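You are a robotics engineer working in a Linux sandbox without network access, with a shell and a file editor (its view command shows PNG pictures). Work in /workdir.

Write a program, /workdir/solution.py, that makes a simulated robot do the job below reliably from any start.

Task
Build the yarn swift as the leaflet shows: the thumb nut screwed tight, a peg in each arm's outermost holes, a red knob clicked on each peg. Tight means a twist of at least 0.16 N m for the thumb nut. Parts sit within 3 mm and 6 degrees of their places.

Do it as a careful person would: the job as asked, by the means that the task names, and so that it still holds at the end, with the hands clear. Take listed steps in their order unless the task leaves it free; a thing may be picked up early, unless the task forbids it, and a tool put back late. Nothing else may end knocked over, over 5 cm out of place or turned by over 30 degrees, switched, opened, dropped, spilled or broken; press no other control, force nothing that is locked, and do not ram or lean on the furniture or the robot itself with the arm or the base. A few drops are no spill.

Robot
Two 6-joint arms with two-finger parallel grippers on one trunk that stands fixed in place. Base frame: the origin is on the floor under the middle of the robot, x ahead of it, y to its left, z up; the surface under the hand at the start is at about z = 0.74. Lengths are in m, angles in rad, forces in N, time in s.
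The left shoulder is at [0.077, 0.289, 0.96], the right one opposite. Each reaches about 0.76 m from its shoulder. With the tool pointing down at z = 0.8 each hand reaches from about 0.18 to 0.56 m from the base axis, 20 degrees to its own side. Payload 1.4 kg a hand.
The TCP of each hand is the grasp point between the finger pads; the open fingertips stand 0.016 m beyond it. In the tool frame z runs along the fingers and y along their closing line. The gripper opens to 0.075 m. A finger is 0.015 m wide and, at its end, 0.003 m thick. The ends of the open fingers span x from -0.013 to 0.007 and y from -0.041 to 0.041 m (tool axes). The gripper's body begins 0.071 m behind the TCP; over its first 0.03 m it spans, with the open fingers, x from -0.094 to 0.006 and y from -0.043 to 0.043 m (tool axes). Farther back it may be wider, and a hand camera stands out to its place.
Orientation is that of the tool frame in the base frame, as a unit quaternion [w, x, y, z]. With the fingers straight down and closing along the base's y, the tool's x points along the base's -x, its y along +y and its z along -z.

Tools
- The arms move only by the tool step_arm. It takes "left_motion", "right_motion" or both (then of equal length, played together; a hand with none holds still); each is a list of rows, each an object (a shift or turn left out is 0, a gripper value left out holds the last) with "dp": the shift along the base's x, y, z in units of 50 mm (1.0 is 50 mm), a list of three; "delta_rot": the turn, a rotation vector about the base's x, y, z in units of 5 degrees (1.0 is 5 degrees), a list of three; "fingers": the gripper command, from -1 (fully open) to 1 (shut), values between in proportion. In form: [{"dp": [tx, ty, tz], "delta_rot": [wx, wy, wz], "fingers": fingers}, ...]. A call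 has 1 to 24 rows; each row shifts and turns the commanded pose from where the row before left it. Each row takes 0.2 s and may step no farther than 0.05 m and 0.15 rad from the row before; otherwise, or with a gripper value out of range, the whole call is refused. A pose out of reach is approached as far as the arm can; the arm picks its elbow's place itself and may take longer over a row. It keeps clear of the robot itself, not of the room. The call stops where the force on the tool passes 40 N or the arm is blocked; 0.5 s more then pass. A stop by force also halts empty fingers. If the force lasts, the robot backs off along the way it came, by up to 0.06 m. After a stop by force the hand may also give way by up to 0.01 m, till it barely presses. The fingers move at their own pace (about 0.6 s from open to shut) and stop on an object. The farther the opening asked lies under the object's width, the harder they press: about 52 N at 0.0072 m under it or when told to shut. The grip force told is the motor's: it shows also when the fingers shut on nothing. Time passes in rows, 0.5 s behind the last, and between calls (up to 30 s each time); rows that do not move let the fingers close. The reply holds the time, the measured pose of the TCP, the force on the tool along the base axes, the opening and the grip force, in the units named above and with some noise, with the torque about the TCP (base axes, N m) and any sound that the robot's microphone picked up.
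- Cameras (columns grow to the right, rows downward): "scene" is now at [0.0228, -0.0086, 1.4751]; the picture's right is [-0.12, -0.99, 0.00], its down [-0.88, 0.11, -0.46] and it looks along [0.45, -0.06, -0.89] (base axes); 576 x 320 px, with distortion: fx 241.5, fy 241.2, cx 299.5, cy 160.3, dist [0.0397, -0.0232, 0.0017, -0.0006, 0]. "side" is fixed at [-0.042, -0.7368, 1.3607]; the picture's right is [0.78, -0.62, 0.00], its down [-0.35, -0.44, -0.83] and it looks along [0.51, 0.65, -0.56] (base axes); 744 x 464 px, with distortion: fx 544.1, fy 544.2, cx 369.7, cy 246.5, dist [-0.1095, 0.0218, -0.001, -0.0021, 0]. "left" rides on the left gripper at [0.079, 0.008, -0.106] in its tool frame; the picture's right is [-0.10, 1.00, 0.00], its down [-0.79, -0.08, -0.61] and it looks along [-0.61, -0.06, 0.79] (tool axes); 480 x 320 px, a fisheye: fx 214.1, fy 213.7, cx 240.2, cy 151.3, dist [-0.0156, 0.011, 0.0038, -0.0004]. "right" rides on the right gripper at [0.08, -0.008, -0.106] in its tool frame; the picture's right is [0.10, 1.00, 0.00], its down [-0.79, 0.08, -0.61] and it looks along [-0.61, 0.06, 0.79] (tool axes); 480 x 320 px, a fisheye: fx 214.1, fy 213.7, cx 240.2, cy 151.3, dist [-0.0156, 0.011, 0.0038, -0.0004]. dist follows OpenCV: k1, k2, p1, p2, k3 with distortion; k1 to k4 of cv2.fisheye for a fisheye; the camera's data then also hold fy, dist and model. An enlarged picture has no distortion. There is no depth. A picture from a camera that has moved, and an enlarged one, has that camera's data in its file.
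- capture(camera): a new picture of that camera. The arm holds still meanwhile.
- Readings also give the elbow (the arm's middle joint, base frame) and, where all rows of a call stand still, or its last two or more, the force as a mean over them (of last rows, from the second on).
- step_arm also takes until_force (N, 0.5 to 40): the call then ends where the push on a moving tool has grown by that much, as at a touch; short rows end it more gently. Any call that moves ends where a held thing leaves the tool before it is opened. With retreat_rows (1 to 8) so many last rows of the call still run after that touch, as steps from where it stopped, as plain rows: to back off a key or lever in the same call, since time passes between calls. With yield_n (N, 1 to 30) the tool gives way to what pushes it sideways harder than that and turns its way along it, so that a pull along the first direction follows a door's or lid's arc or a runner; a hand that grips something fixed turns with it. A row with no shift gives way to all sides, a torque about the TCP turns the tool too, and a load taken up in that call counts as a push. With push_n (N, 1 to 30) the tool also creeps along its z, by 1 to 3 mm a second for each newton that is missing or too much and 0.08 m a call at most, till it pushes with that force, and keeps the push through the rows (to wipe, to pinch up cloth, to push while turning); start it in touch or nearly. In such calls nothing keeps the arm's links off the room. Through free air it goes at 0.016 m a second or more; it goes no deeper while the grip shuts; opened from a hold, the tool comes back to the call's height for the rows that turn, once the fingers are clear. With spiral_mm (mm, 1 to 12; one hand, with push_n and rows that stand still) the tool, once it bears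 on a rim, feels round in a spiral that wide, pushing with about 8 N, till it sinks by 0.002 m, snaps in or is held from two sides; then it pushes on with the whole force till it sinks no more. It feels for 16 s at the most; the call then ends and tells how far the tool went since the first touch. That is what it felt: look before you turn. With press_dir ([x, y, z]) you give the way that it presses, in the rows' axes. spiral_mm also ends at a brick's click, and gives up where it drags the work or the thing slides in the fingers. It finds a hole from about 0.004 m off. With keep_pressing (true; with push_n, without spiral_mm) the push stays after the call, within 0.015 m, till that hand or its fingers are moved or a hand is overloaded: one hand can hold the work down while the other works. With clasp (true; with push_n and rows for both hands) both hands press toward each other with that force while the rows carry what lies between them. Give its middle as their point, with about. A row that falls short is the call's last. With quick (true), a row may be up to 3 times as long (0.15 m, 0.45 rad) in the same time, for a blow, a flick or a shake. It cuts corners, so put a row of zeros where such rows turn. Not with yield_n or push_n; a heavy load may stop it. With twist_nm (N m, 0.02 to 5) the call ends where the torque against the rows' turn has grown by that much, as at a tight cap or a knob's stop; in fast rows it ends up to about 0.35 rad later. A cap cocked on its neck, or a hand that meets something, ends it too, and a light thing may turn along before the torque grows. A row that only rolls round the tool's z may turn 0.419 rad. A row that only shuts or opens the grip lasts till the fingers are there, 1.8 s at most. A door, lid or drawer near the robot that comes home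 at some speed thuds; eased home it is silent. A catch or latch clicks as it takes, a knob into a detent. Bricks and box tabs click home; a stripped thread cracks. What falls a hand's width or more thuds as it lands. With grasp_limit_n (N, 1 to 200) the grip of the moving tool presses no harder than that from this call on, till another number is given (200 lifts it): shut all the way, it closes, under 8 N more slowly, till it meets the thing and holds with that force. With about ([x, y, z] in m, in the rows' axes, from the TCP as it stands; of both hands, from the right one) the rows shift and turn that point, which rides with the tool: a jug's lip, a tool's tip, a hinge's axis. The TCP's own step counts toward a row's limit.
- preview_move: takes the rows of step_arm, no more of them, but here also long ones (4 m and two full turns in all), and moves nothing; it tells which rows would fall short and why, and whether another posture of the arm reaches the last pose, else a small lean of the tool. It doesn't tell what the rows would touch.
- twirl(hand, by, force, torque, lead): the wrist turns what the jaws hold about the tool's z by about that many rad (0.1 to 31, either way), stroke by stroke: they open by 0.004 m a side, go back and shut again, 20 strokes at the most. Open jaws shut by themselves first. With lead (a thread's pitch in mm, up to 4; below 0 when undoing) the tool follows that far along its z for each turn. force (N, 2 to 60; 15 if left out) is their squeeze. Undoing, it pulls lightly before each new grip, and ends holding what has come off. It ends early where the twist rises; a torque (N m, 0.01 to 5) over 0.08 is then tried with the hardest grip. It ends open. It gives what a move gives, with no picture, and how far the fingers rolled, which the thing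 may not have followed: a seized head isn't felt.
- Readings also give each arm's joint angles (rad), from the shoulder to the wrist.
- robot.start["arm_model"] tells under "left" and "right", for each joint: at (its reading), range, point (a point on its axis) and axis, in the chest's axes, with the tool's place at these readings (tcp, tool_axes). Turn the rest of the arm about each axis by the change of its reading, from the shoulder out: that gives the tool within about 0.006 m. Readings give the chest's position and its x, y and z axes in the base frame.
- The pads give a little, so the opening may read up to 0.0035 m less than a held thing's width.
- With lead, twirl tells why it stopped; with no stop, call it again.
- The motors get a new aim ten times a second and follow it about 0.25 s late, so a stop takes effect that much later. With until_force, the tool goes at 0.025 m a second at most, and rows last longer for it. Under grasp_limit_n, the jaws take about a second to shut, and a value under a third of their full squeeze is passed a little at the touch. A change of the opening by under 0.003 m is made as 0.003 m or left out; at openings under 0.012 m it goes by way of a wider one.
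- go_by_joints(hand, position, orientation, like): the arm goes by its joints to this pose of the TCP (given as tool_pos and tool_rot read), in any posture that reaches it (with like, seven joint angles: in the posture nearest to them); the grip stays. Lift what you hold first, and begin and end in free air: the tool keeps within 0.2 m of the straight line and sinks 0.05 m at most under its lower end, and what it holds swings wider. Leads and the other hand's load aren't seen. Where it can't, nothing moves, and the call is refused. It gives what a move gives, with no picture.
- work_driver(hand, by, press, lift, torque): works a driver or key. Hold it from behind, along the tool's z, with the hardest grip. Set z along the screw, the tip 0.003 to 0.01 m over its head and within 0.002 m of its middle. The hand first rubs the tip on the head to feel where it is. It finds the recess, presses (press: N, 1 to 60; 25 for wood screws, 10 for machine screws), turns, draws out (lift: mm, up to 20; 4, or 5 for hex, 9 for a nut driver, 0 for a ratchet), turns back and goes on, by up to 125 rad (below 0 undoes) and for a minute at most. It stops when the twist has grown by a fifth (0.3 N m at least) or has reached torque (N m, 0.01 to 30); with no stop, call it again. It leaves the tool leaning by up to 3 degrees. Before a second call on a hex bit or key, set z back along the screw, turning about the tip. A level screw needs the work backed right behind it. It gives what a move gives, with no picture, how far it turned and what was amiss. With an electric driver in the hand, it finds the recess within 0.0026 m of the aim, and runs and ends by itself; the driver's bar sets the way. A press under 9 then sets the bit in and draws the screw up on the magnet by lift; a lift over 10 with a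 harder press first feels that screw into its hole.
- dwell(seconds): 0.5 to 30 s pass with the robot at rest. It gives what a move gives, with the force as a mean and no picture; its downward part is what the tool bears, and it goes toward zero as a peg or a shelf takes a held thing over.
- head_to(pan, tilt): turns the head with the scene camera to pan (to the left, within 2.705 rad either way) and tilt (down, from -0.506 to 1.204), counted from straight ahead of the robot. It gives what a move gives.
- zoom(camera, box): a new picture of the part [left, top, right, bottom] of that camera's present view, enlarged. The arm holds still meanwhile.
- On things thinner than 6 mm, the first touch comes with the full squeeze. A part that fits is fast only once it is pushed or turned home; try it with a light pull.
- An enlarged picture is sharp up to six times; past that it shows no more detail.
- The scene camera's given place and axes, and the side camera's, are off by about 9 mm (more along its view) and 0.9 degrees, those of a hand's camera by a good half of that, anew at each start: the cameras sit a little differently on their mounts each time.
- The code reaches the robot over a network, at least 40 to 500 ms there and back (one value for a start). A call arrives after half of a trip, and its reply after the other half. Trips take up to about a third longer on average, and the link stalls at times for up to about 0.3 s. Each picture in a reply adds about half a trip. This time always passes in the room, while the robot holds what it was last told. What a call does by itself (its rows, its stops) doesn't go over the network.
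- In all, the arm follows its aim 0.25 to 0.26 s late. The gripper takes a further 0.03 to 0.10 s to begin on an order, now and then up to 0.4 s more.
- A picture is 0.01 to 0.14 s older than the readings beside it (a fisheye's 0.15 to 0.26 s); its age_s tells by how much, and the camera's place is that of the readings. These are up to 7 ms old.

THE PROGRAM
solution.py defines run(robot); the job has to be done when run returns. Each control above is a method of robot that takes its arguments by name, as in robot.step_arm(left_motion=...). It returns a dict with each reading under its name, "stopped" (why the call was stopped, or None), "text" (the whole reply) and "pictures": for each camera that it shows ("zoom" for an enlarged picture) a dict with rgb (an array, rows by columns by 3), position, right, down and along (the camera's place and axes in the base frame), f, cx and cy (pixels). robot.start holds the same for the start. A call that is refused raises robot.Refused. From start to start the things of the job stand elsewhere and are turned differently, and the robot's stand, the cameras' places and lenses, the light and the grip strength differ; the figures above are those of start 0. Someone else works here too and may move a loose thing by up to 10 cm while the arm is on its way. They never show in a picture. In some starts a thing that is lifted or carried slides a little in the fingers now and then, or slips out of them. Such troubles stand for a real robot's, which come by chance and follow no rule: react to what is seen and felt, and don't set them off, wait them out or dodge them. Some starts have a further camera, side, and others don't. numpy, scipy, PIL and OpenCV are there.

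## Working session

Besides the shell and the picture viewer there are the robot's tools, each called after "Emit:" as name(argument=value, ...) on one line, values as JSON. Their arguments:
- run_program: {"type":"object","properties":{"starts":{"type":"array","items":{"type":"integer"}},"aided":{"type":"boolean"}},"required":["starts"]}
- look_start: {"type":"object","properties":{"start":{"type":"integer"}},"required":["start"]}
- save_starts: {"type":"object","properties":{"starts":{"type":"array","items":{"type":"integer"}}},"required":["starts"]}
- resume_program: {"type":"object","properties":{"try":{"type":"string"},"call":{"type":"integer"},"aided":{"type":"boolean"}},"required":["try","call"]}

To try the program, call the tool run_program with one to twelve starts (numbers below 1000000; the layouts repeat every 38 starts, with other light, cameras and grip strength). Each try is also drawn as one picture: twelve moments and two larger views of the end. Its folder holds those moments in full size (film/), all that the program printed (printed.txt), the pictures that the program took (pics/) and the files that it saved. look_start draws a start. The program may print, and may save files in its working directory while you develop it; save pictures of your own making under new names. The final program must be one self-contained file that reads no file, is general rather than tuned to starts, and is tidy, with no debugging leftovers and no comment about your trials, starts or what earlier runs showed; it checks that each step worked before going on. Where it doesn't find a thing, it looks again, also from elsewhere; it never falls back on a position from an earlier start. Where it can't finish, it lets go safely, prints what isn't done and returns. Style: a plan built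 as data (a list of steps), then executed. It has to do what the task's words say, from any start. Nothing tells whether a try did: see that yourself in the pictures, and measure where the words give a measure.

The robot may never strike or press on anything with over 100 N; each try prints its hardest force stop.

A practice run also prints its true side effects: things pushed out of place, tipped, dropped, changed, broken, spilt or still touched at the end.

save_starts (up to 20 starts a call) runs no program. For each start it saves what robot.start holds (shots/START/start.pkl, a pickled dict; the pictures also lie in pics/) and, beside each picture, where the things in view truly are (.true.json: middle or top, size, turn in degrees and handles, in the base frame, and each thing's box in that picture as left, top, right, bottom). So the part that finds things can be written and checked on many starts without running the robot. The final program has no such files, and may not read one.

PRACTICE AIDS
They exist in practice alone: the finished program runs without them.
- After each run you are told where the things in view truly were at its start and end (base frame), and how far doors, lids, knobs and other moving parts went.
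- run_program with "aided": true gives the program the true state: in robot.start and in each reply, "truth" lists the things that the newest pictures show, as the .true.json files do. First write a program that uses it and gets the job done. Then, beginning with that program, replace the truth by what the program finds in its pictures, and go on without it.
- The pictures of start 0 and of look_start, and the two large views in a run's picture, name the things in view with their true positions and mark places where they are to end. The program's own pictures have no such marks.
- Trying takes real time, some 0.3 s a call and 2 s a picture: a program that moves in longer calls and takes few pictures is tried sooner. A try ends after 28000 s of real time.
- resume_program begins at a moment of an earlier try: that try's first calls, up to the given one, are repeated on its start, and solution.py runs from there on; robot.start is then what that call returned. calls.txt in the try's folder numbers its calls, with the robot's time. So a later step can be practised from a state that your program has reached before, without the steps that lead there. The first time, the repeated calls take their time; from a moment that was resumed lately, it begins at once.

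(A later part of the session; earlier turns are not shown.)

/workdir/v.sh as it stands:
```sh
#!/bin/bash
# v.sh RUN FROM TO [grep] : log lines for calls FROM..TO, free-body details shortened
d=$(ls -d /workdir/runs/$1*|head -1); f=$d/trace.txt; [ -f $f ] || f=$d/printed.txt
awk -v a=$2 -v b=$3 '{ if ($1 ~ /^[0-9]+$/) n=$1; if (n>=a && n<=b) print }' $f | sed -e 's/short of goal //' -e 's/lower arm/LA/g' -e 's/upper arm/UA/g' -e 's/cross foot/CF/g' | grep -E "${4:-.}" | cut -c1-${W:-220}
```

Emit:
run_program(starts=[39,18,46,51], aided=true)

```text
start 39: the program ran to its end; ended at 1104 s after 608 calls; force stops 0; side effects: sw peg on the floor; picture: runs/034_start39/film.png
truly, at the start (base frame, m): cross foot middle [0.505, 0.195, 0.758], turned -88.0 degrees; swift spacer middle [0.266, 0.18, 0.762], turned 80.0 degrees; thrust washer middle [0.425, 0.11, 0.76], turned -90.0 degrees; swift arm middle [0.575, 0.135, 0.758], turned -90.0 degrees; swift arm middle [0.575, -0.295, 0.758], turned -90.0 degrees; swift peg middle [0.49, -0.312, 0.796], turned -90.0 degrees; swift peg middle [0.49, -0.357, 0.796], turned -90.0 degrees; swift peg middle [0.49, -0.402, 0.796], turned -90.0 degrees; swift peg middle [0.49, -0.447, 0.796], turned -90.0 degrees; thumb nut middle [0.304, 0.112, 0.758], turned -86.0 degrees; peg knob middle [0.275, -0.34, 0.755], turned -42.0 degrees; peg knob middle [0.452, -0.41, 0.759], turned -108.0 degrees; peg knob middle [0.352, -0.303, 0.759], turned 100.0 degrees; peg knob middle [0.455, -0.209, 0.759], turned -84.0 degrees; swift foot middle [0.435, -0.08, 0.794], turned -45.0 degrees; swift project board middle [0.445, -0.08, 0.753], turned -90.0 degrees
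truly, at the end (base frame, m): cross foot middle [0.393, -0.079, 0.758], turned 44.0 degrees; swift spacer middle [0.393, -0.079, 0.784], turned 34.0 degrees; thrust washer middle [0.393, -0.078, 0.804], turned -120.0 degrees; swift arm middle [0.393, -0.079, 0.816], turned -41.0 degrees; swift arm middle [0.393, -0.079, 0.816], turned -131.0 degrees; swift peg middle [0.272, 0.025, 0.854], turned -26.0 degrees; swift peg middle [0.193, -0.209, 0.007], turned -83.0 degrees; swift peg middle [0.515, -0.183, 0.854], turned -54.0 degrees; swift peg middle [0.288, -0.201, 0.853], turned 4.0 degrees; thumb nut middle [0.393, -0.079, 0.836], turned -133.0 degrees; peg knob middle [0.274, -0.34, 0.754], turned -41.0 degrees; peg knob middle [0.452, -0.41, 0.759], turned -108.0 degrees; peg knob middle [0.352, -0.303, 0.759], turned 100.0 degrees; peg knob middle [0.455, -0.209, 0.759], turned -84.0 degrees; swift foot middle [0.393, -0.079, 0.794], turned -47.0 degrees; swift project board middle [0.445, -0.08, 0.753], turned -90.0 degrees
truly, parts that move: second right window handle turns from 0 (shut) to 90 (open) degrees: 0 at the start, 0 to 0 on the way, 0 at the end
 411 the peg did not go in; once more
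 426 the peg did not go in; once more
 436 the peg did not go in; once more
 448 the peg did not go in; once more
 449 push peg 3 into an outermost hole: the peg does not go in
 469 the peg did not go in; once more
 477 the peg did not go in; once more
 488 the peg did not go in; once more
 517 push peg 3 into an outermost hole: the peg is not seen in its place
 558 push peg 4 into an outermost hole: no hand can take the peg
 581 push peg 4 into an outermost hole: the peg is not where it was
 605 push peg 4 into an outermost hole: the peg is not where it was
 608 Not done: push peg 4 into an outermost hole; click knob 1 onto a peg; click knob 2 onto a peg; click knob 3 onto a peg; click knob 4 onto a peg; turn the arms into line with the feet; take the hands a
 608 total calls 608 real 1397s cpu 106 {'head_to': 1, 'step_arm': 1133, 'capture': 60, 'zoom': 86}

start 18: the program ran to its end; ended at 1030 s after 643 calls; force stops 0; side effects: none; picture: runs/034_start18/film.png
truly, at the start (base frame, m): cross foot middle [0.455, 0.245, 0.758], turned -88.0 degrees; swift spacer middle [0.368, 0.313, 0.766], turned -105.0 degrees; thrust washer middle [0.375, 0.16, 0.76], turned -90.0 degrees; swift arm middle [0.525, 0.185, 0.758], turned -90.0 degrees; swift arm middle [0.525, -0.245, 0.758], turned -90.0 degrees; swift peg middle [0.44, -0.262, 0.796], turned -90.0 degrees; swift peg middle [0.44, -0.307, 0.796], turned -90.0 degrees; swift peg middle [0.44, -0.352, 0.796], turned -90.0 degrees; swift peg middle [0.44, -0.397, 0.796], turned -90.0 degrees; thumb nut middle [0.314, 0.239, 0.758], turned -153.0 degrees; peg knob middle [0.445, -0.157, 0.759], turned 5.0 degrees; peg knob middle [0.343, -0.292, 0.759], turned -25.0 degrees;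 peg knob middle [0.307, -0.168, 0.759], turned -158.0 degrees; peg knob middle [0.367, -0.195, 0.759], turned -79.0 degrees; swift foot middle [0.385, -0.03, 0.794], turned -45.0 degrees; swift project board middle [0.395, -0.03, 0.753], turned -90.0 degrees
truly, at the end (base frame, m): cross foot middle [0.383, -0.026, 0.758], turned 44.0 degrees; swift spacer middle [0.383, -0.026, 0.784], turned -153.0 degrees; thrust washer middle [0.382, -0.026, 0.804], turned -103.0 degrees; swift arm middle [0.383, -0.026, 0.816], turned -44.0 degrees; swift arm middle [0.383, -0.026, 0.816], turned -134.0 degrees; swift peg middle [0.494, 0.09, 0.853], turned -13.0 degrees; swift peg middle [0.272, -0.141, 0.855], turned 36.0 degrees; swift peg middle [0.498, -0.137, 0.854], turned -48.0 degrees; swift peg middle [0.267, 0.085, 0.854], turned -14.0 degrees; thumb nut middle [0.382, -0.026, 0.836], turned 176.0 degrees; peg knob middle [0.494, 0.09, 0.9], turned 17.0 degrees; peg knob middle [0.267, 0.085, 0.901], turned 39.0 degrees; peg knob middle [0.498, -0.137, 0.901], turned -96.0 degrees; peg knob middle [0.273, -0.141, 0.902], turned 23.0 degrees; swift foot middle [0.382, -0.026, 0.794], turned -47.0 degrees; swift project board middle [0.396, -0.03, 0.753], turned -90.0 degrees
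 550 take the hands away and check the swift: a peg is not in its place
 578 push peg 4 into an outermost hole: the fingers have not closed on the peg
 616 click knob 4 onto a peg: the knob is not where it was
 628 click knob 4 onto a peg: the knob is not where it was
 640 click knob 4 onto a peg: the knob is not where it was
 643 Not done: click knob 4 onto a peg; turn the arms into line with the feet; take the hands away and check the swift
 643 total calls 643 real 1414s cpu 98 {'head_to': 0, 'step_arm': 1170, 'capture': 55, 'zoom': 79}

start 46: the program ran to its end; ended at 1041 s after 624 calls; force stops 0; side effects: none; picture: runs/034_start46/film.png
truly, at the start (base frame, m): cross foot middle [0.455, 0.345, 0.758], turned -88.0 degrees; swift spacer middle [0.226, 0.346, 0.764], turned 123.0 degrees; thrust washer middle [0.375, 0.26, 0.76], turned -90.0 degrees; swift arm middle [0.523, 0.249, 0.758], turned 91.0 degrees; swift arm middle [0.525, -0.145, 0.758], turned -90.0 degrees; swift peg middle [0.44, -0.163, 0.796], turned -90.0 degrees; swift peg middle [0.44, -0.208, 0.796], turned -90.0 degrees; swift peg middle [0.44, -0.253, 0.796], turned -90.0 degrees; swift peg middle [0.44, -0.298, 0.796], turned -90.0 degrees; thumb nut middle [0.392, 0.438, 0.758], turned 156.0 degrees; peg knob middle [0.244, -0.236, 0.759], turned -130.0 degrees; peg knob middle [0.24, 0.046, 0.759], turned 48.0 degrees; peg knob middle [0.48, -0.06, 0.759], turned 136.0 degrees; peg knob middle [0.479, -0.215, 0.759], turned 42.0 degrees; swift foot middle [0.385, 0.07, 0.794], turned -45.0 degrees; swift project board middle [0.395, 0.07, 0.753], turned -90.0 degrees
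truly, at the end (base frame, m): cross foot middle [0.383, 0.072, 0.758], turned -136.0 degrees; swift spacer middle [0.382, 0.072, 0.784], turned 141.0 degrees; thrust washer middle [0.382, 0.072, 0.804], turned -102.0 degrees; swift arm middle [0.383, 0.072, 0.816], turned -45.0 degrees; swift arm middle [0.383, 0.073, 0.816], turned 46.0 degrees; swift peg middle [0.27, 0.186, 0.854], turned 103.0 degrees; swift peg middle [0.496, -0.041, 0.854], turned 133.0 degrees; swift peg middle [0.272, -0.043, 0.855], turned 59.0 degrees; swift peg middle [0.494, 0.188, 0.853], turned 134.0 degrees; thumb nut middle [0.382, 0.072, 0.836], turned 106.0 degrees; peg knob middle [0.27, 0.186, 0.901], turned 19.0 degrees; peg knob middle [0.273, -0.043, 0.902], turned 158.0 degrees; peg knob middle [0.494, 0.188, 0.9], turned -143.0 degrees; peg knob middle [0.496, -0.041, 0.901], turned 167.0 degrees; red jumper middle [0.433, -0.599, 0.767], its own corners (two of the hem, then the upper outer ends) [[0.442, -0.506, 0.745], [0.485, -0.711, 0.742], [0.422, -0.62, 0.741], [0.41, -0.607, 0.741]], the middle of its top edge [0.505, -0.624, 0.742], 15% lying open; swift foot middle [0.382, 0.072, 0.794], turned -46.0 degrees
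 624 The yarn swift is built.
 624 total calls 624 real 1412s cpu 88 {'head_to': 0, 'step_arm': 1187, 'capture': 54, 'zoom': 73}

start 51: the program ran to its end; ended at 1203 s after 766 calls; force stops 0; side effects: none; picture: runs/034_start51/film.png
truly, at the start (base frame, m): cross foot middle [0.555, 0.345, 0.758], turned -88.0 degrees; swift spacer middle [0.375, 0.365, 0.766], turned -17.0 degrees; thrust washer middle [0.475, 0.26, 0.76], turned -90.0 degrees; swift arm middle [0.625, 0.285, 0.758], turned -90.0 degrees; swift arm middle [0.625, -0.145, 0.758], turned -90.0 degrees; swift peg middle [0.54, -0.163, 0.796], turned -90.0 degrees; swift peg middle [0.54, -0.208, 0.796], turned -90.0 degrees; swift peg middle [0.54, -0.253, 0.796], turned -90.0 degrees; swift peg middle [0.54, -0.298, 0.796], turned -90.0 degrees; thumb nut middle [0.466, 0.334, 0.758], turned 37.0 degrees; peg knob middle [0.323, -0.01, 0.754], turned 78.0 degrees; peg knob middle [0.561, -0.055, 0.759], turned 87.0 degrees; peg knob middle [0.4, -0.32, 0.759], turned -7.0 degrees; peg knob middle [0.338, -0.053, 0.759], turned -24.0 degrees; swift foot middle [0.485, 0.07, 0.794], turned -45.0 degrees; swift project board middle [0.495, 0.07, 0.753], turned -90.0 degrees
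truly, at the end (base frame, m): cross foot middle [0.443, 0.069, 0.758], turned -130.0 degrees; swift spacer middle [0.443, 0.07, 0.784], turned -67.0 degrees; thrust washer middle [0.443, 0.07, 0.804], turned -112.0 degrees; swift arm middle [0.442, 0.069, 0.816], turned -43.0 degrees; swift arm middle [0.442, 0.069, 0.816], turned 47.0 degrees; swift peg middle [0.372, -0.008, 0.833], turned 97.0 degrees; swift peg middle [0.325, 0.179, 0.854], turned 103.0 degrees; swift peg middle [0.559, -0.04, 0.854], turned 148.0 degrees; swift peg middle [0.551, 0.187, 0.855], turned 148.0 degrees; thumb nut middle [0.443, 0.069, 0.836], turned -10.0 degrees; peg knob middle [0.325, 0.179, 0.901], turned -161.0 degrees; peg knob middle [0.405, 0.024, 0.837], turned 135.0 degrees; peg knob middle [0.559, -0.04, 0.901], turned 133.0 degrees; peg knob middle [0.378, 0.427, 0.759], turned 56.0 degrees; red jumper middle [0.533, -0.599, 0.767], its own corners (two of the hem, then the upper outer ends) [[0.542, -0.506, 0.745], [0.585, -0.711, 0.742], [0.522, -0.62, 0.741], [0.51, -0.607, 0.741]], the middle of its top edge [0.605, -0.624, 0.742], 15% lying open; swift foot middle [0.443, 0.069, 0.794], turned -41.0 degrees
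 697 the knob did not go in; once more
 713 the knob did not go in; once more
 717 click knob 4 onto a peg: the knob has turned in the fingers, or its place has
 739 push peg 4 into an outermost hole: the peg is not where it was
 751 push peg 4 into an outermost hole: the peg is not where it was
 763 push peg 4 into an outermost hole: the peg is not where it was
 766 Not done: push peg 4 into an outermost hole; click knob 1 onto a peg; click knob 2 onto a peg; click knob 3 onto a peg; click knob 4 onto a peg; turn the arms into line with the feet; take the hands a
 766 total calls 766 real 1681s cpu 112 {'head_to': 0, 'step_arm': 1402, 'capture': 68, 'zoom': 86}
```

```bash
cd /workdir; W=250 ./v.sh 034_start39 388 450 | sed -e 's/| foot [^|]*//' | cut -c1-230
```

```text
 390  look [-0.1 -0.5 -0.3 0 -0.1 0] board 0.96 | LA [0 -0.4 0.1 -0.7 0.1 -0.7] 1.00/292 E[-7,-3,0]y1t0/0 | UA [-0.4 0 0 0.1 0.8 -0.2] 0.84/80 E[-7,-3,0]y-89t0/0 | peg [-2.0 -1.4 -0.4 -0.3 0.7 -0.7] 
#### done: push peg 2 into an outermost hole 28 calls
== checkpoint real 974s call 390
 390 turn_arms -0.036 0.140
 390 take <c2.8 right peg@[488, -358, 752] pitch 4 along 0 roll 0 tilt 0>
 391  travel left [260, 370, 1010] off [0.5 -0.8 -1.7 0.1 0.3 -0.3]
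 392  travel right [483, -358, 863] off [-1.7 3.0 -1.5 0 0.8 0.3]
 392  inspect right peg@[488, -358, 752]
 394   look [1.8 2.0 1.9 0.1 -0.2 -0.4] board 0.93 | peg [-0.1 0.4 0 0 0 -0.1] 0.95/110 E[-2,0,1]t0/0
 396  trim 1 x [-1.0 1.3 -4.9 0.1 0.2 -0.1] -> [0.3 0.6 -1.1 -0.2 0.3 -0.2] left 0.7
 397  grip 0.000 ->0.0126
 397  forget peg@[488, -357, 752]
 398  -> take True
 398 insert right UA@[384, -83, 807] 
 399  travel right [271, -200, 906] off [-1.7 -2.0 -5.4 -0.6 1.0 0.1]
 399  watcher right 
 399  line_up right UA@[384, -83, 807]  0.015 
 401   look [-0.1 -3.0 -2.2 0.1 -0.4 0.1] board 0.97 | peg [1.2 -0.2 0.3 0 -0.9 0] 0.65/110 E[-4,-4,-2]t3/2 | LA [0.1 0.8 -0.3 0.2 -0.4 -0.4] 0.97/91 E[-6,-2,0]y1t1/0 | UA [0.9 0 -0.2 -0.5 -0.1 -0
 404   trim 3 x [-1 3 -18 -1 0 -0] -> [0.4 0.3 1.0 0.6 -2.2 -0.8] left 1.0
 405   look [0 1.1 0 0.1 -0.1 0.3] board 1.00 | peg [-0.2 0.2 0 0 0.2 0] 0.56/70 E[-4,-4,-2]t0/1 | LA [1.8 0 0.3 -0.1 -0.8 -0.5] 0.00/0 E[-5,-4,0]y0t1/0 | UA [0 -1.8 0.2 -0.7 -0.1 -0.5] 0.83/63 E[
 408   trim 3 x [0.8 -1.1 0.9 0.2 -2.9 -1.7] -> [0.4 0.2 0.6 0.3 -2.9 -1.5] left 1.4
 409  soft  [-0.3 -0.4 -1.8 -0.3 0.4 0.1] F [-0.9 -0.8 1.1] tz -0.02 open 0.0126
 409  press_peg right  
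 410   soft  [3 6 -12 0 0 0] F [-0 1 12] tz -0.05 open 0.0126
 411   push 4 [3.4 4.8 -8.8 0.5 0.1 -0.2] F [-2 -2 17] tz 0.05 open 0.0126
 411   -> press_peg False
the peg did not go in; once more
 412  soft  [0.4 3.8 -1.2 -0.1 0 0.5] F [0.5 0.4 -3.5] tz 0.08 open 0.0126
 412  line_up right UA@[386, -84, 807]  0.015 
 414   look [-0.1 -0.5 -0.2 0 0 -0.3] board 0.98 | peg [0 -0.1 0 0 0 0] 0.62/131 E[-5,-4,-2]t1/1 | LA [-1.5 0.5 -0.1 -0.1 1.0 2.2] 1.00/98 E[-6,-2,0]y-89t0/0 | UA [0.5 1.5 -0.1 1.1 0.2 2.0] 0.96/9
 417   trim 3 x [6.9 3.4 -6.9 1.2 -0.4 2.8] -> [-0.4 0 -0.6 0.8 0.3 2.6] left 0.4
 418   look [0.4 0.1 0.1 0 -0.1 0] board 1.00 | peg [0.6 0.2 -1.2 0.8 -0.1 -0.1] 0.57/60 E[-4,-3,-4]t2/2 | LA [0.3 -0.1 0.1 0.2 -0.2 0] 1.00/8 E[-6,-3,0]y-89t1/0 | UA [-0.1 -0.4 0.1 -0.3 -0.3 0] 0.
 423   trim 5 x [-1.3 -0.7 -0.2 0.2 -0.3 2.6] -> [0.2 0.7 1.3 0.4 -0.7 2.9] left 0.8
 424  soft  [-0.5 0.2 -1.3 -0.3 0.3 -0.1] F [-0.1 0.6 2.1] tz -0.02 open 0.0126
 424  press_peg right  
 425   soft  [5 6 -10 1 -0 0] F [1 2 11] tz -0.04 open 0.0126
 426   push 4 [5.4 5.4 -7.4 1.1 -0.5 0] F [-2 -1 16] tz -0.02 open 0.0126
 426   -> press_peg False
the peg did not go in; once more
 427  soft  [4.0 5.0 2.9 0.3 -0.8 0.2] F [0.6 -0.7 -2.5] tz 0.02 open 0.0126
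 427  line_up right UA@[385, -83, 807]  0.015 
 429   look [-0.1 0.2 -0.2 0 0 0] board 0.98 | peg [-0.5 -0.2 1.2 -0.8 0 0] 0.62/151 E[-5,-3,-2]t1/1 | LA [0.2 0.1 0 -0.5 0.3 1.1] 0.98/100 E[-5,-3,0]y-89t0/0 | UA [0 -0.2 0 0.3 0.5 0.9] 0.98/62 E
 432   trim 3 x [10 5 -3 1 -1 1] -> [0 0.1 -1.0 0.6 0.6 0.9] left 0.5
 433   look [-0.1 -0.1 0 -0.1 0 -0.1] board 1.00 | peg [0.1 0.1 -0.2 0.4 0 0] 0.50/70 E[-5,-4,-3]t2/1 | LA [-0.1 -0.1 0.1 0.2 -0.1 0] 1.00/8 E[-6,-3,0]y-89t0/0 | UA [-0.1 0.1 0.1 -0.2 -0.1 0] 0.85
 433   trim 0 x [0 0.1 -1.0 0.3 0.2 1.1] -> [0 0.1 -1.0 0.3 0.2 1.1] left 0.6
 434  soft  [0.7 1.0 1.6 0.1 -0.3 0.2] F [-1.6 -1.1 0.7] tz 0.02 open 0.0126
 434  press_peg right  
 435   soft  [4.6 5.3 -9.9 0.8 -0.5 0.1] F [1 2 11] tz -0.02 open 0.0126
 436   push 4 [5.3 4.0 -6.8 0.7 -0.9 -0.1] F [-1 -1 17] tz 0.07 open 0.0126
 436   -> press_peg False
the peg did not go in; once more
 437  soft  [3.8 2.2 4.6 0.3 -0.7 0.1] F [0.6 -1.2 -2.9] tz 0.07 open 0.0126
 437  line_up right UA@[385, -83, 807]  0.015 
 439   look [0.2 -0.2 -0.1 0.1 0.1 0] board 0.99 | peg [-0.1 -0.1 0.1 -0.5 0.1 0] 0.64/145 E[-4,-3,-2]t1/1 | LA [0.1 0.2 -0.1 -0.1 0.1 0.8] 0.99/95 E[-6,-3,0]y1t0/0 | UA [0.2 -0.1 -0.1 0.2 0.1 0.7
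 443   trim 4 x [8.9 3.1 -1.6 1.3 -1.6 0.7] -> [-0.1 -0.4 1.0 0.6 -0.2 0.4] left 0.9
 444   look [-0.2 0.4 0.1 -0.1 -0.1 0.1] board 1.00 | peg [0 0.1 0 0.2 0 0] 0.49/67 E[-5,-3,-3]t1/1 | LA [-0.2 0.2 0.1 0.4 -0.2 0.2] 0.00/0 E[-6,-2,0]y2t1/0 | UA [0.2 0.2 0 -0.2 -0.4 0.2] 0.96/51 E[-
 445   trim 1 x [0.4 -0.8 -0.2 0.7 -0.7 0.5] -> [0.2 0.2 0 0.7 -0.7 0.6] left 0.3
 446  soft  [0.8 0.3 1.6 0.3 -0.5 0] F [-1.1 0.4 0.5] tz -0.02 open 0.0126
 446  press_peg right  
 447   soft  [5 5 -11 1 -0 0] F [0 1 10] tz -0.08 open 0.0126
 448   push 4 [6.2 3.7 -6.8 0.7 -0.7 -0.2] F [-3 -2 17] tz 0.04 open 0.0126
 448   -> press_peg False
the peg did not go in; once more
 449  soft  [3.4 4.0 2.6 0.3 -0.7 -0.1] F [-0.2 -0.7 -2.7] tz 0.06 open 0.0126
push peg 3 into an outermost hole: the peg does not go in
 449 recover
 450  soft  [0 0.9 0.3 -0.1 0 0.2] F [1.0 0.7 1.2] tz -0.01 open 0.0126
```

```bash
cd /workdir && wc -l src/*.py && ls runs | tail -20
```

```text
   135 src/a_geom.py
   243 src/b_model.py
   269 src/c_vision.py
   257 src/d_arm.py
   172 src/e_find.py
   223 src/f_bench.py
   286 src/g_hands.py
   322 src/h_skills.py
   211 src/i_plan.py
  2118 total
026_start0
026_start19
026_start3
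026_start6
026_start7
026_start8
027_start19
028_start15
029_start15
030_start15
031_start15
032_start0
032_start15
032_start6
032_start7
033_start1
034_start18
034_start39
034_start46
034_start51
```

```bash
cd /workdir && cat src/a_geom.py src/b_model.py
```

```text
"""Builds the yarn swift: feet, spacer, washer, arms, thumb nut, pegs and knobs.

The arms are soft and their readings are degrees off, so every fine move is aimed by
fitting a solid model of the kit to the hand camera's pictures. The job itself is the
list PLAN at the end of the file.
"""
import contextlib
import copy
import functools
import itertools
from collections import Counter, namedtuple

import cv2
import numpy as np
from scipy.optimize import lsq_linear
from scipy.spatial import ConvexHull, cKDTree
from scipy.spatial.transform import Rotation

MM = 0.001
DEG = np.pi / 180
X, Y, Z = np.eye(3)


# --------------------------------------------------------------------------- rigid motions

def unit(v):
    return v / (np.linalg.norm(v, axis=-1, keepdims=True) + 1e-12)


def turn(rotvec):
    return cv2.Rodrigues(np.asarray(rotvec, float))[0]


def rotvec(R):
    return Rotation.from_matrix(R).as_rotvec()


def squared(R):
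    """The rotation nearest to a matrix of rounded axes."""
    return Rotation.from_matrix(R).as_matrix()


def pose(p=(0, 0, 0), R=None):
    T = np.eye(4)
    T[:3, 3] = p
    if R is not None:
        T[:3, :3] = R
    return T


def flat(x, y, z, yaw=0.0):
    return pose((x, y, z), turn(Z * yaw))


def inv(T):
    return pose(-T[:3, :3].T @ T[:3, 3], T[:3, :3].T)


def apply(T, points):
    return np.asarray(points) @ T[:3, :3].T + T[:3, 3]


def twist(d):
    """The motion that a six-vector (shift, turn) stands for."""
    return pose(d[:3], turn(d[3:]))


def untwist(T):
    return np.r_[T[:3, 3], rotvec(T[:3, :3])]


def shifted(T, v):
    return pose(T[:3, 3] + v, T[:3, :3])


def turned(T, w, about):
    R = turn(w)
    return pose(about + R @ (T[:3, 3] - about), R @ T[:3, :3])


def pose_errors(goals, poses):
    """Shift and turn, in base axes, from each pose to its goal."""
    turns = Rotation.from_matrix(goals[:, :3, :3] @ poses[:, :3, :3].transpose(0, 2, 1))
    return np.c_[goals[:, :3, 3] - poses[:, :3, 3], turns.as_rotvec()]


def nudged(poses, error):
    """Poses shifted and turned, each about its own origin, by a six-vector in base axes."""
    poses = np.array(poses)
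    poses[..., :3, 3] += error[:3]
    poses[..., :3, :3] = turn(error[3:]) @ poses[..., :3, :3]
    return poses


def swing(a, b):
    """The shortest turn, as a rotation vector, from direction a to direction b."""
    axis = np.cross(a, b)
    if np.linalg.norm(axis) < 1e-9 and a @ b < 0:
        return np.pi * unit(np.cross(a, [0.3, 0.5, 0.8]))
    return unit(axis) * np.arctan2(np.linalg.norm(axis), a @ b)


def yaw_of(T):
    return np.arctan2(T[1, 0], T[0, 0])


def tilt_of(T):
    return np.arccos(np.clip(T[2, 2], -1, 1))


def wrap(angle, period=2 * np.pi):
    return (angle + period / 2) % period - period / 2


def spun_like(T, other, step=1e-9):
    """A pose turned about its own z, by whole steps, to be as like another as it can."""
    return T @ flat(0, 0, 0, step * np.round(yaw_of(inv(T) @ other) / step))


def heading(angle):
    return np.array([np.cos(angle), np.sin(angle), 0.0])


def spread(shift_mm, turn_deg):
    """Covariance of a pose from standard deviations along and about its own axes."""
    return np.diag(np.r_[np.ones(3) * shift_mm * MM, np.ones(3) * turn_deg * DEG] ** 2)


def carry_over(cov, T):
    """A covariance given in one frame, seen from the frame that stands at T in it."""
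    R, p = T[:3, :3], T[:3, 3]
    A = np.zeros((6, 6))
    A[:3, :3] = A[3:, 3:] = R.T
    A[:3, 3:] = R.T @ np.cross(np.eye(3), p).T
    return A @ cov @ A.T


# --------------------------------------------------------------------------- the solid model

# stuff: its two hues and its lightness (see features), counted from those of the green mat
LOOKS = {"mat": (0, 0, 0), "wood": (0.35, -0.11, 0.04), "dark": (0.45, -0.05, -0.15),
         "rim": (0.42, -0.08, -0.15), "steel": (0.17, 0.09, 0.0), "white": (0.19, 0.1, 0.2),
         "brass": (0.3, -0.46, -0.22), "red": (0.95, 0.02, -0.17), "hole": (0.5, -0.2, -0.5),
         "finger": (0.2, 0.1, -0.33), "shade": (0.45, -0.05, -0.32), "unknown": (0, 0, 0)}
GLARE = {"wood": (0.23, -0.04, 0.14), "dark": (0.33, -0.01, 0.0),      # a second look, by the light
         "brass": (0.2, -0.05, 0.2), "steel": (0.17, 0.05, -0.2), "shade": (0.33, -0.01, -0.2)}
STUFF = list(LOOKS)
PALETTE = np.array([[LOOKS[s] for s in STUFF], [GLARE.get(s, LOOKS[s]) for s in STUFF]], np.float32)


class Solid:
    """A convex solid of one stuff, given by its corners in mm."""

    def __init__(self, corners, stuff, edges=True):
        corners = np.asarray(corners, float) * MM
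        hull = ConvexHull(corners)
        self.stuff = STUFF.index(stuff)
        self.corners = corners[hull.vertices]
        self.centre = (corners.max(0) + corners.min(0)) / 2
        self.radius = np.linalg.norm(corners - self.centre, axis=1).max()
        self.planes = np.unique(np.round(hull.equations, 7), axis=0)
        pieces = []
        for face, (simplex, others) in enumerate(zip(hull.simplices, hull.neighbors)):
            for k, other in enumerate(others):
                n, m = hull.equations[face, :3], hull.equations[other, :3]
                if other > face and n @ m < 0.99999:
                    a, b = corners[np.delete(simplex, k)]
                    t = np.linspace(0, 1, int(np.linalg.norm(b - a) / 0.008) + 2)[:, None]
                    line = a + t * (b - a)
                    pieces += [(p, q, n, m) for p, q in zip(line, line[1:])]
        self.pieces = np.array(pieces).reshape(-1, 4, 3)
        ends = self.pieces[:, :2].reshape(-1, 3)
        self.samples = ends[np.unique(np.round(ends / 0.004), axis=0, return_index=True)[1]]
        if not edges:
            self.pieces = self.pieces[:0]

    def hit(self, origin, rays):
        """How far each ray goes before it enters the solid (inf if it never does)."""
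        depth = np.full(len(rays), np.inf)
        to_centre = self.centre - origin
        near = np.flatnonzero(to_centre @ to_centre - (rays @ to_centre) ** 2 < self.radius ** 2)
        slope = rays[near] @ self.planes[:, :3].T
        t = -(self.planes[:, :3] @ origin + self.planes[:, 3]) / np.where(slope == 0, 1e-12, slope)
        enter = np.where(slope < 0, t, -np.inf).max(1)
        leave = np.where(slope >= 0, t, np.inf).min(1)
        inside = (enter < leave) & (enter > 0)
        depth[near[inside]] = enter[inside]
        return depth

    def moved(self, T):
        other = copy.copy(self)
        other.corners, other.centre = apply(T, self.corners), apply(T, self.centre)
        other.samples = apply(T, self.samples)
        normals = self.planes[:, :3] @ T[:3, :3].T
        other.planes = np.c_[normals, self.planes[:, 3] - normals @ T[:3, 3]]
        other.pieces = self.pieces @ T[:3, :3].T + np.outer([1, 1, 0, 0], T[:3, 3])
        return other

    def gap(self, points):
        """A lower bound of each point's distance from the solid; below zero inside it."""
        return (points @ self.planes[:, :3].T + self.planes[:, 3]).max(1)


def box(x, y, z, stuff, edges=True):
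    return Solid(list(itertools.product(x, y, z)), stuff, edges)


def lathe(profile, stuff, x=0.0, sides=32, edges=True):
    """A turned solid from (radius, height) pairs."""
    angles = np.arange(sides) * 2 * np.pi / sides
    grow = 2 / (1 + np.cos(np.pi / sides))
    return Solid([(x + grow * r * np.cos(a), grow * r * np.sin(a), z)
                  for r, z in profile for a in angles], stuff, edges)


def bore(radius, low, high, x=0.0):
    """A hole, drawn as a dark disc just under either face."""
    return lathe([(radius, low + 0.8), (radius, high - 0.8)], "hole", x, 20)


def bar(length, stuff, notch_up, holes=()):
    """A half-lapped bar with its origin under its middle."""
    half, lap = length / 2, (0, 9) if notch_up else (9, 18)
    ends = [box((s * NOTCH, s * half), (-15, 15), (0, 18), stuff) for s in (-1, 1)]
    return (ends + [box((-NOTCH, NOTCH), (-15, 15), lap, stuff), bore(4.35, *lap)]
            + [bore(4.35, 0, 18, s * x) for x in holes for s in (-1, 1)])


def finger(side):
    """One finger in the tool's axes, with its inner face at y = 0."""
    def slab(*levels):
        return [(x, side * y, z) for level, z in levels for x, y in level]
    return [Solid(slab(*levels), "finger") for levels in zip(FINGER, FINGER[1:])]


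NOTCH = 15.6
HOLES = (100, 130, 160)
FINGER = [([(6.0, 0), (6.0, 2.7), (-6.7, 2.7), (-6.7, 0)], 16.0),
          ([(6.3, 0.95), (6.3, 7.6), (-30.8, 5.3), (-30.8, 0.95)], -11.5),
          ([(8.0, 4.1), (8.0, 27.5), (-73.6, 12.0), (-73.6, 4.1)], -62.0)]
MAT, STEP = np.array([(-150, 170), (-410, 410)]), 9       # the board's extent and thickness
RACK = np.array([(41, 69), (-390, -210)])
TOP = 0.74 + STEP * MM
# where the board's post and rack hold their parts
FIXTURES = {"washer": [flat(-0.010, 0.190, 0.008)],
            "peg": [flat(0.055, y, 0.003) for y in (-0.233, -0.278, -0.323, -0.368)]}
SHAPES = {
    "board": [box(*MAT, (-1, 0), "mat"), box(*MAT, (-STEP, -1), "rim", edges=False),
              box((-190, 900), (-1200, 1200), (-30, -STEP), "wood", edges=False),
              box(*RACK, (0, 18), "wood"),
              lathe([(3.7, 0), (3.7, 18)], "wood", sides=12).moved(FIXTURES["washer"][0] @ flat(0, 0, -0.008))],
    "foot": bar(250, "dark", True)[:3] + [lathe([(3.85, 9), (3.85, 89.2), (3.05, 90)], "steel", sides=20)],
    "cross foot": bar(250, "dark", False),
    "lower arm": bar(360, "wood", True, HOLES),
    "upper arm": bar(360, "wood", False, HOLES),
    "spacer": [lathe([(19, 0), (20, 1), (20, 7), (16, 13)], "wood"),
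               lathe([(16, 12), (16, 22)], "wood"),
               lathe([(16, 21), (20, 27), (20, 33), (19, 34)], "wood"), bore(4.35, 0, 34)],
    "washer": [lathe([(16.5, 0), (17, 0.5), (17, 5.5), (16.5, 6)], "white")],
    "nut": [lathe([(9, 0), (9, 4.5)], "brass"), bore(4.5, 0, 19),
            lathe([(9, 3.7), (14.2, 6), (14.2, 17), (12.1, 19)], "brass")],
    "peg": [lathe([(2.85, 0), (3.85, 1), (3.85, 15)], "dark", sides=20),
            lathe([(6.85, 15), (6.85, 82)], "dark", sides=24),
            lathe([(3, 82), (3, 88), (2.3, 89)], "dark", sides=16)],
    "knob": [lathe([(11.4, 0), (12, 1), (12, 10), (11.6, 12), (10, 16), (6.5, 19), (2, 20)],
                   "red", sides=24)],
    "gripper": [box((-94, 10), (-50, 50), (-100, -63), "finger", edges=False),
                lathe([(36, -210), (36, -100)], "finger", x=-44, sides=12, edges=False)],
    "camera": [box((60, 100), (-26, 26), (-135, -90), "finger", edges=False)],
    "leaflet": [Solid([(x, y, z) for x, z in ((178, -9), (328, 251), (380, -9)) for y in (-235, 235)],
                      "unknown", edges=False),
                box((-400, 600), (620, 700), (-9, 600), "unknown", edges=False)],      # and the wall
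    "platform": [box((-80, 157), (-432, 432), (805, 865), "unknown", edges=False)],
    "trunk": [box((-80, 110), (-355, 355), (865, 1300), "unknown", edges=False)],
}
SHADED = {"peg": [lathe([(6.8, 81.8), (6.8, 82.1)], "shade", sides=24)]}      # while under the hand
FINGERS = {side: finger(side) for side in (1, -1)}


def extent(kind):
    """Half the width, and the height, of a kind of part."""
    return np.vstack([solid.corners for solid in SHAPES[kind]]).max(0)[1:]


class Body:
    """A thing with its pose T, in the room or, when carried, in the tool's frame.

    A part that is built in rides on its base and moves with it; home is its place there,
    or in the hand.
    """

    def __init__(self, kind, T, cov=None, carried=False):
        self.kind, self.T, self.cov, self.carried = kind, T, cov, carried
        self.solids = list(SHAPES[kind])
        self.base, self.home, self.riders = None, None, []
        self.support, self.seen, self.tries, self.slack = 0.0, 0, 0, 1.0

    @property
    def p(self):
        return self.T[:3, 3]

    @property
    def seat(self):
        return self.T if self.base is None else inv(self.base.T) @ self.T

    @property
    def middle(self):
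        return apply(self.T, Z * extent(self.kind)[1] / 2)

    @property
    def askew(self):
        return tilt_of(self.T) > 3 * DEG

    @property
    def lying(self):
        return bool(tilt_of(self.T) > 60 * DEG)

    @property
    def expected(self):
        return self.seat if self.home is None else spun_like(self.home, self.seat)

    @property
    def chain(self):
        """The body and all that it rides on."""
        return [self] + (self.base.chain if self.base else [])

    @property
    def family(self):
        return [self] + [body for rider in self.riders for body in rider.family]

    def place(self, T):
        seats = [rider.seat for rider in self.riders]
        self.T = pose(T[:3, 3], squared(T[:3, :3]))
        for rider, seat in zip(self.riders, seats):
            rider.place(self.T @ seat)

    def mount(self, base, seat=None):
        if self.base is not None:
            self.base.riders = [rider for rider in self.base.riders if rider is not self]
        self.base, self.home = base, seat
        if base is not None:
            base.riders = base.riders + [self]
            self.place(base.T @ seat)


def gripper(opening):
    hand = Body("gripper", pose(), spread(5, 0.5), carried=True)
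    for side, solids in FINGERS.items():
        hand.solids += [solid.moved(pose(Y * side * opening / 2)) for solid in solids]
    return hand


def hand_solids(opening, load=None):
    solids = gripper(opening).solids + SHAPES["camera"]
    return solids + ([solid.moved(load.T) for solid in load.solids] if load else [])


class Room:
    """The solids of some bodies, to measure gaps from."""

    def __init__(self, bodies):
        self.solids = [solid.moved(body.T) for body in bodies for solid in body.solids
                       if solid.stuff != STUFF.index("hole")]
        self.centres = np.array([solid.centre for solid in self.solids])
        self.radii = np.array([solid.radius for solid in self.solids])

    def gap(self, solids, T, enough=0.03):
        """The smallest gap, up to enough, between the room and solids that stand at T."""
        least, back = enough, inv(T)
        for mine in solids:
            centre = apply(T, mine.centre)
            apart = np.linalg.norm(self.centres - centre, axis=1) - self.radii - mine.radius
            for k in np.flatnonzero(apart < least):
                theirs = self.solids[k]
                if theirs.gap(centre[None])[0] < mine.radius + least:
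                    least = min(least, theirs.gap(apply(T, mine.samples)).min(),
                                mine.gap(apply(back, theirs.samples)).min())
        return least
```

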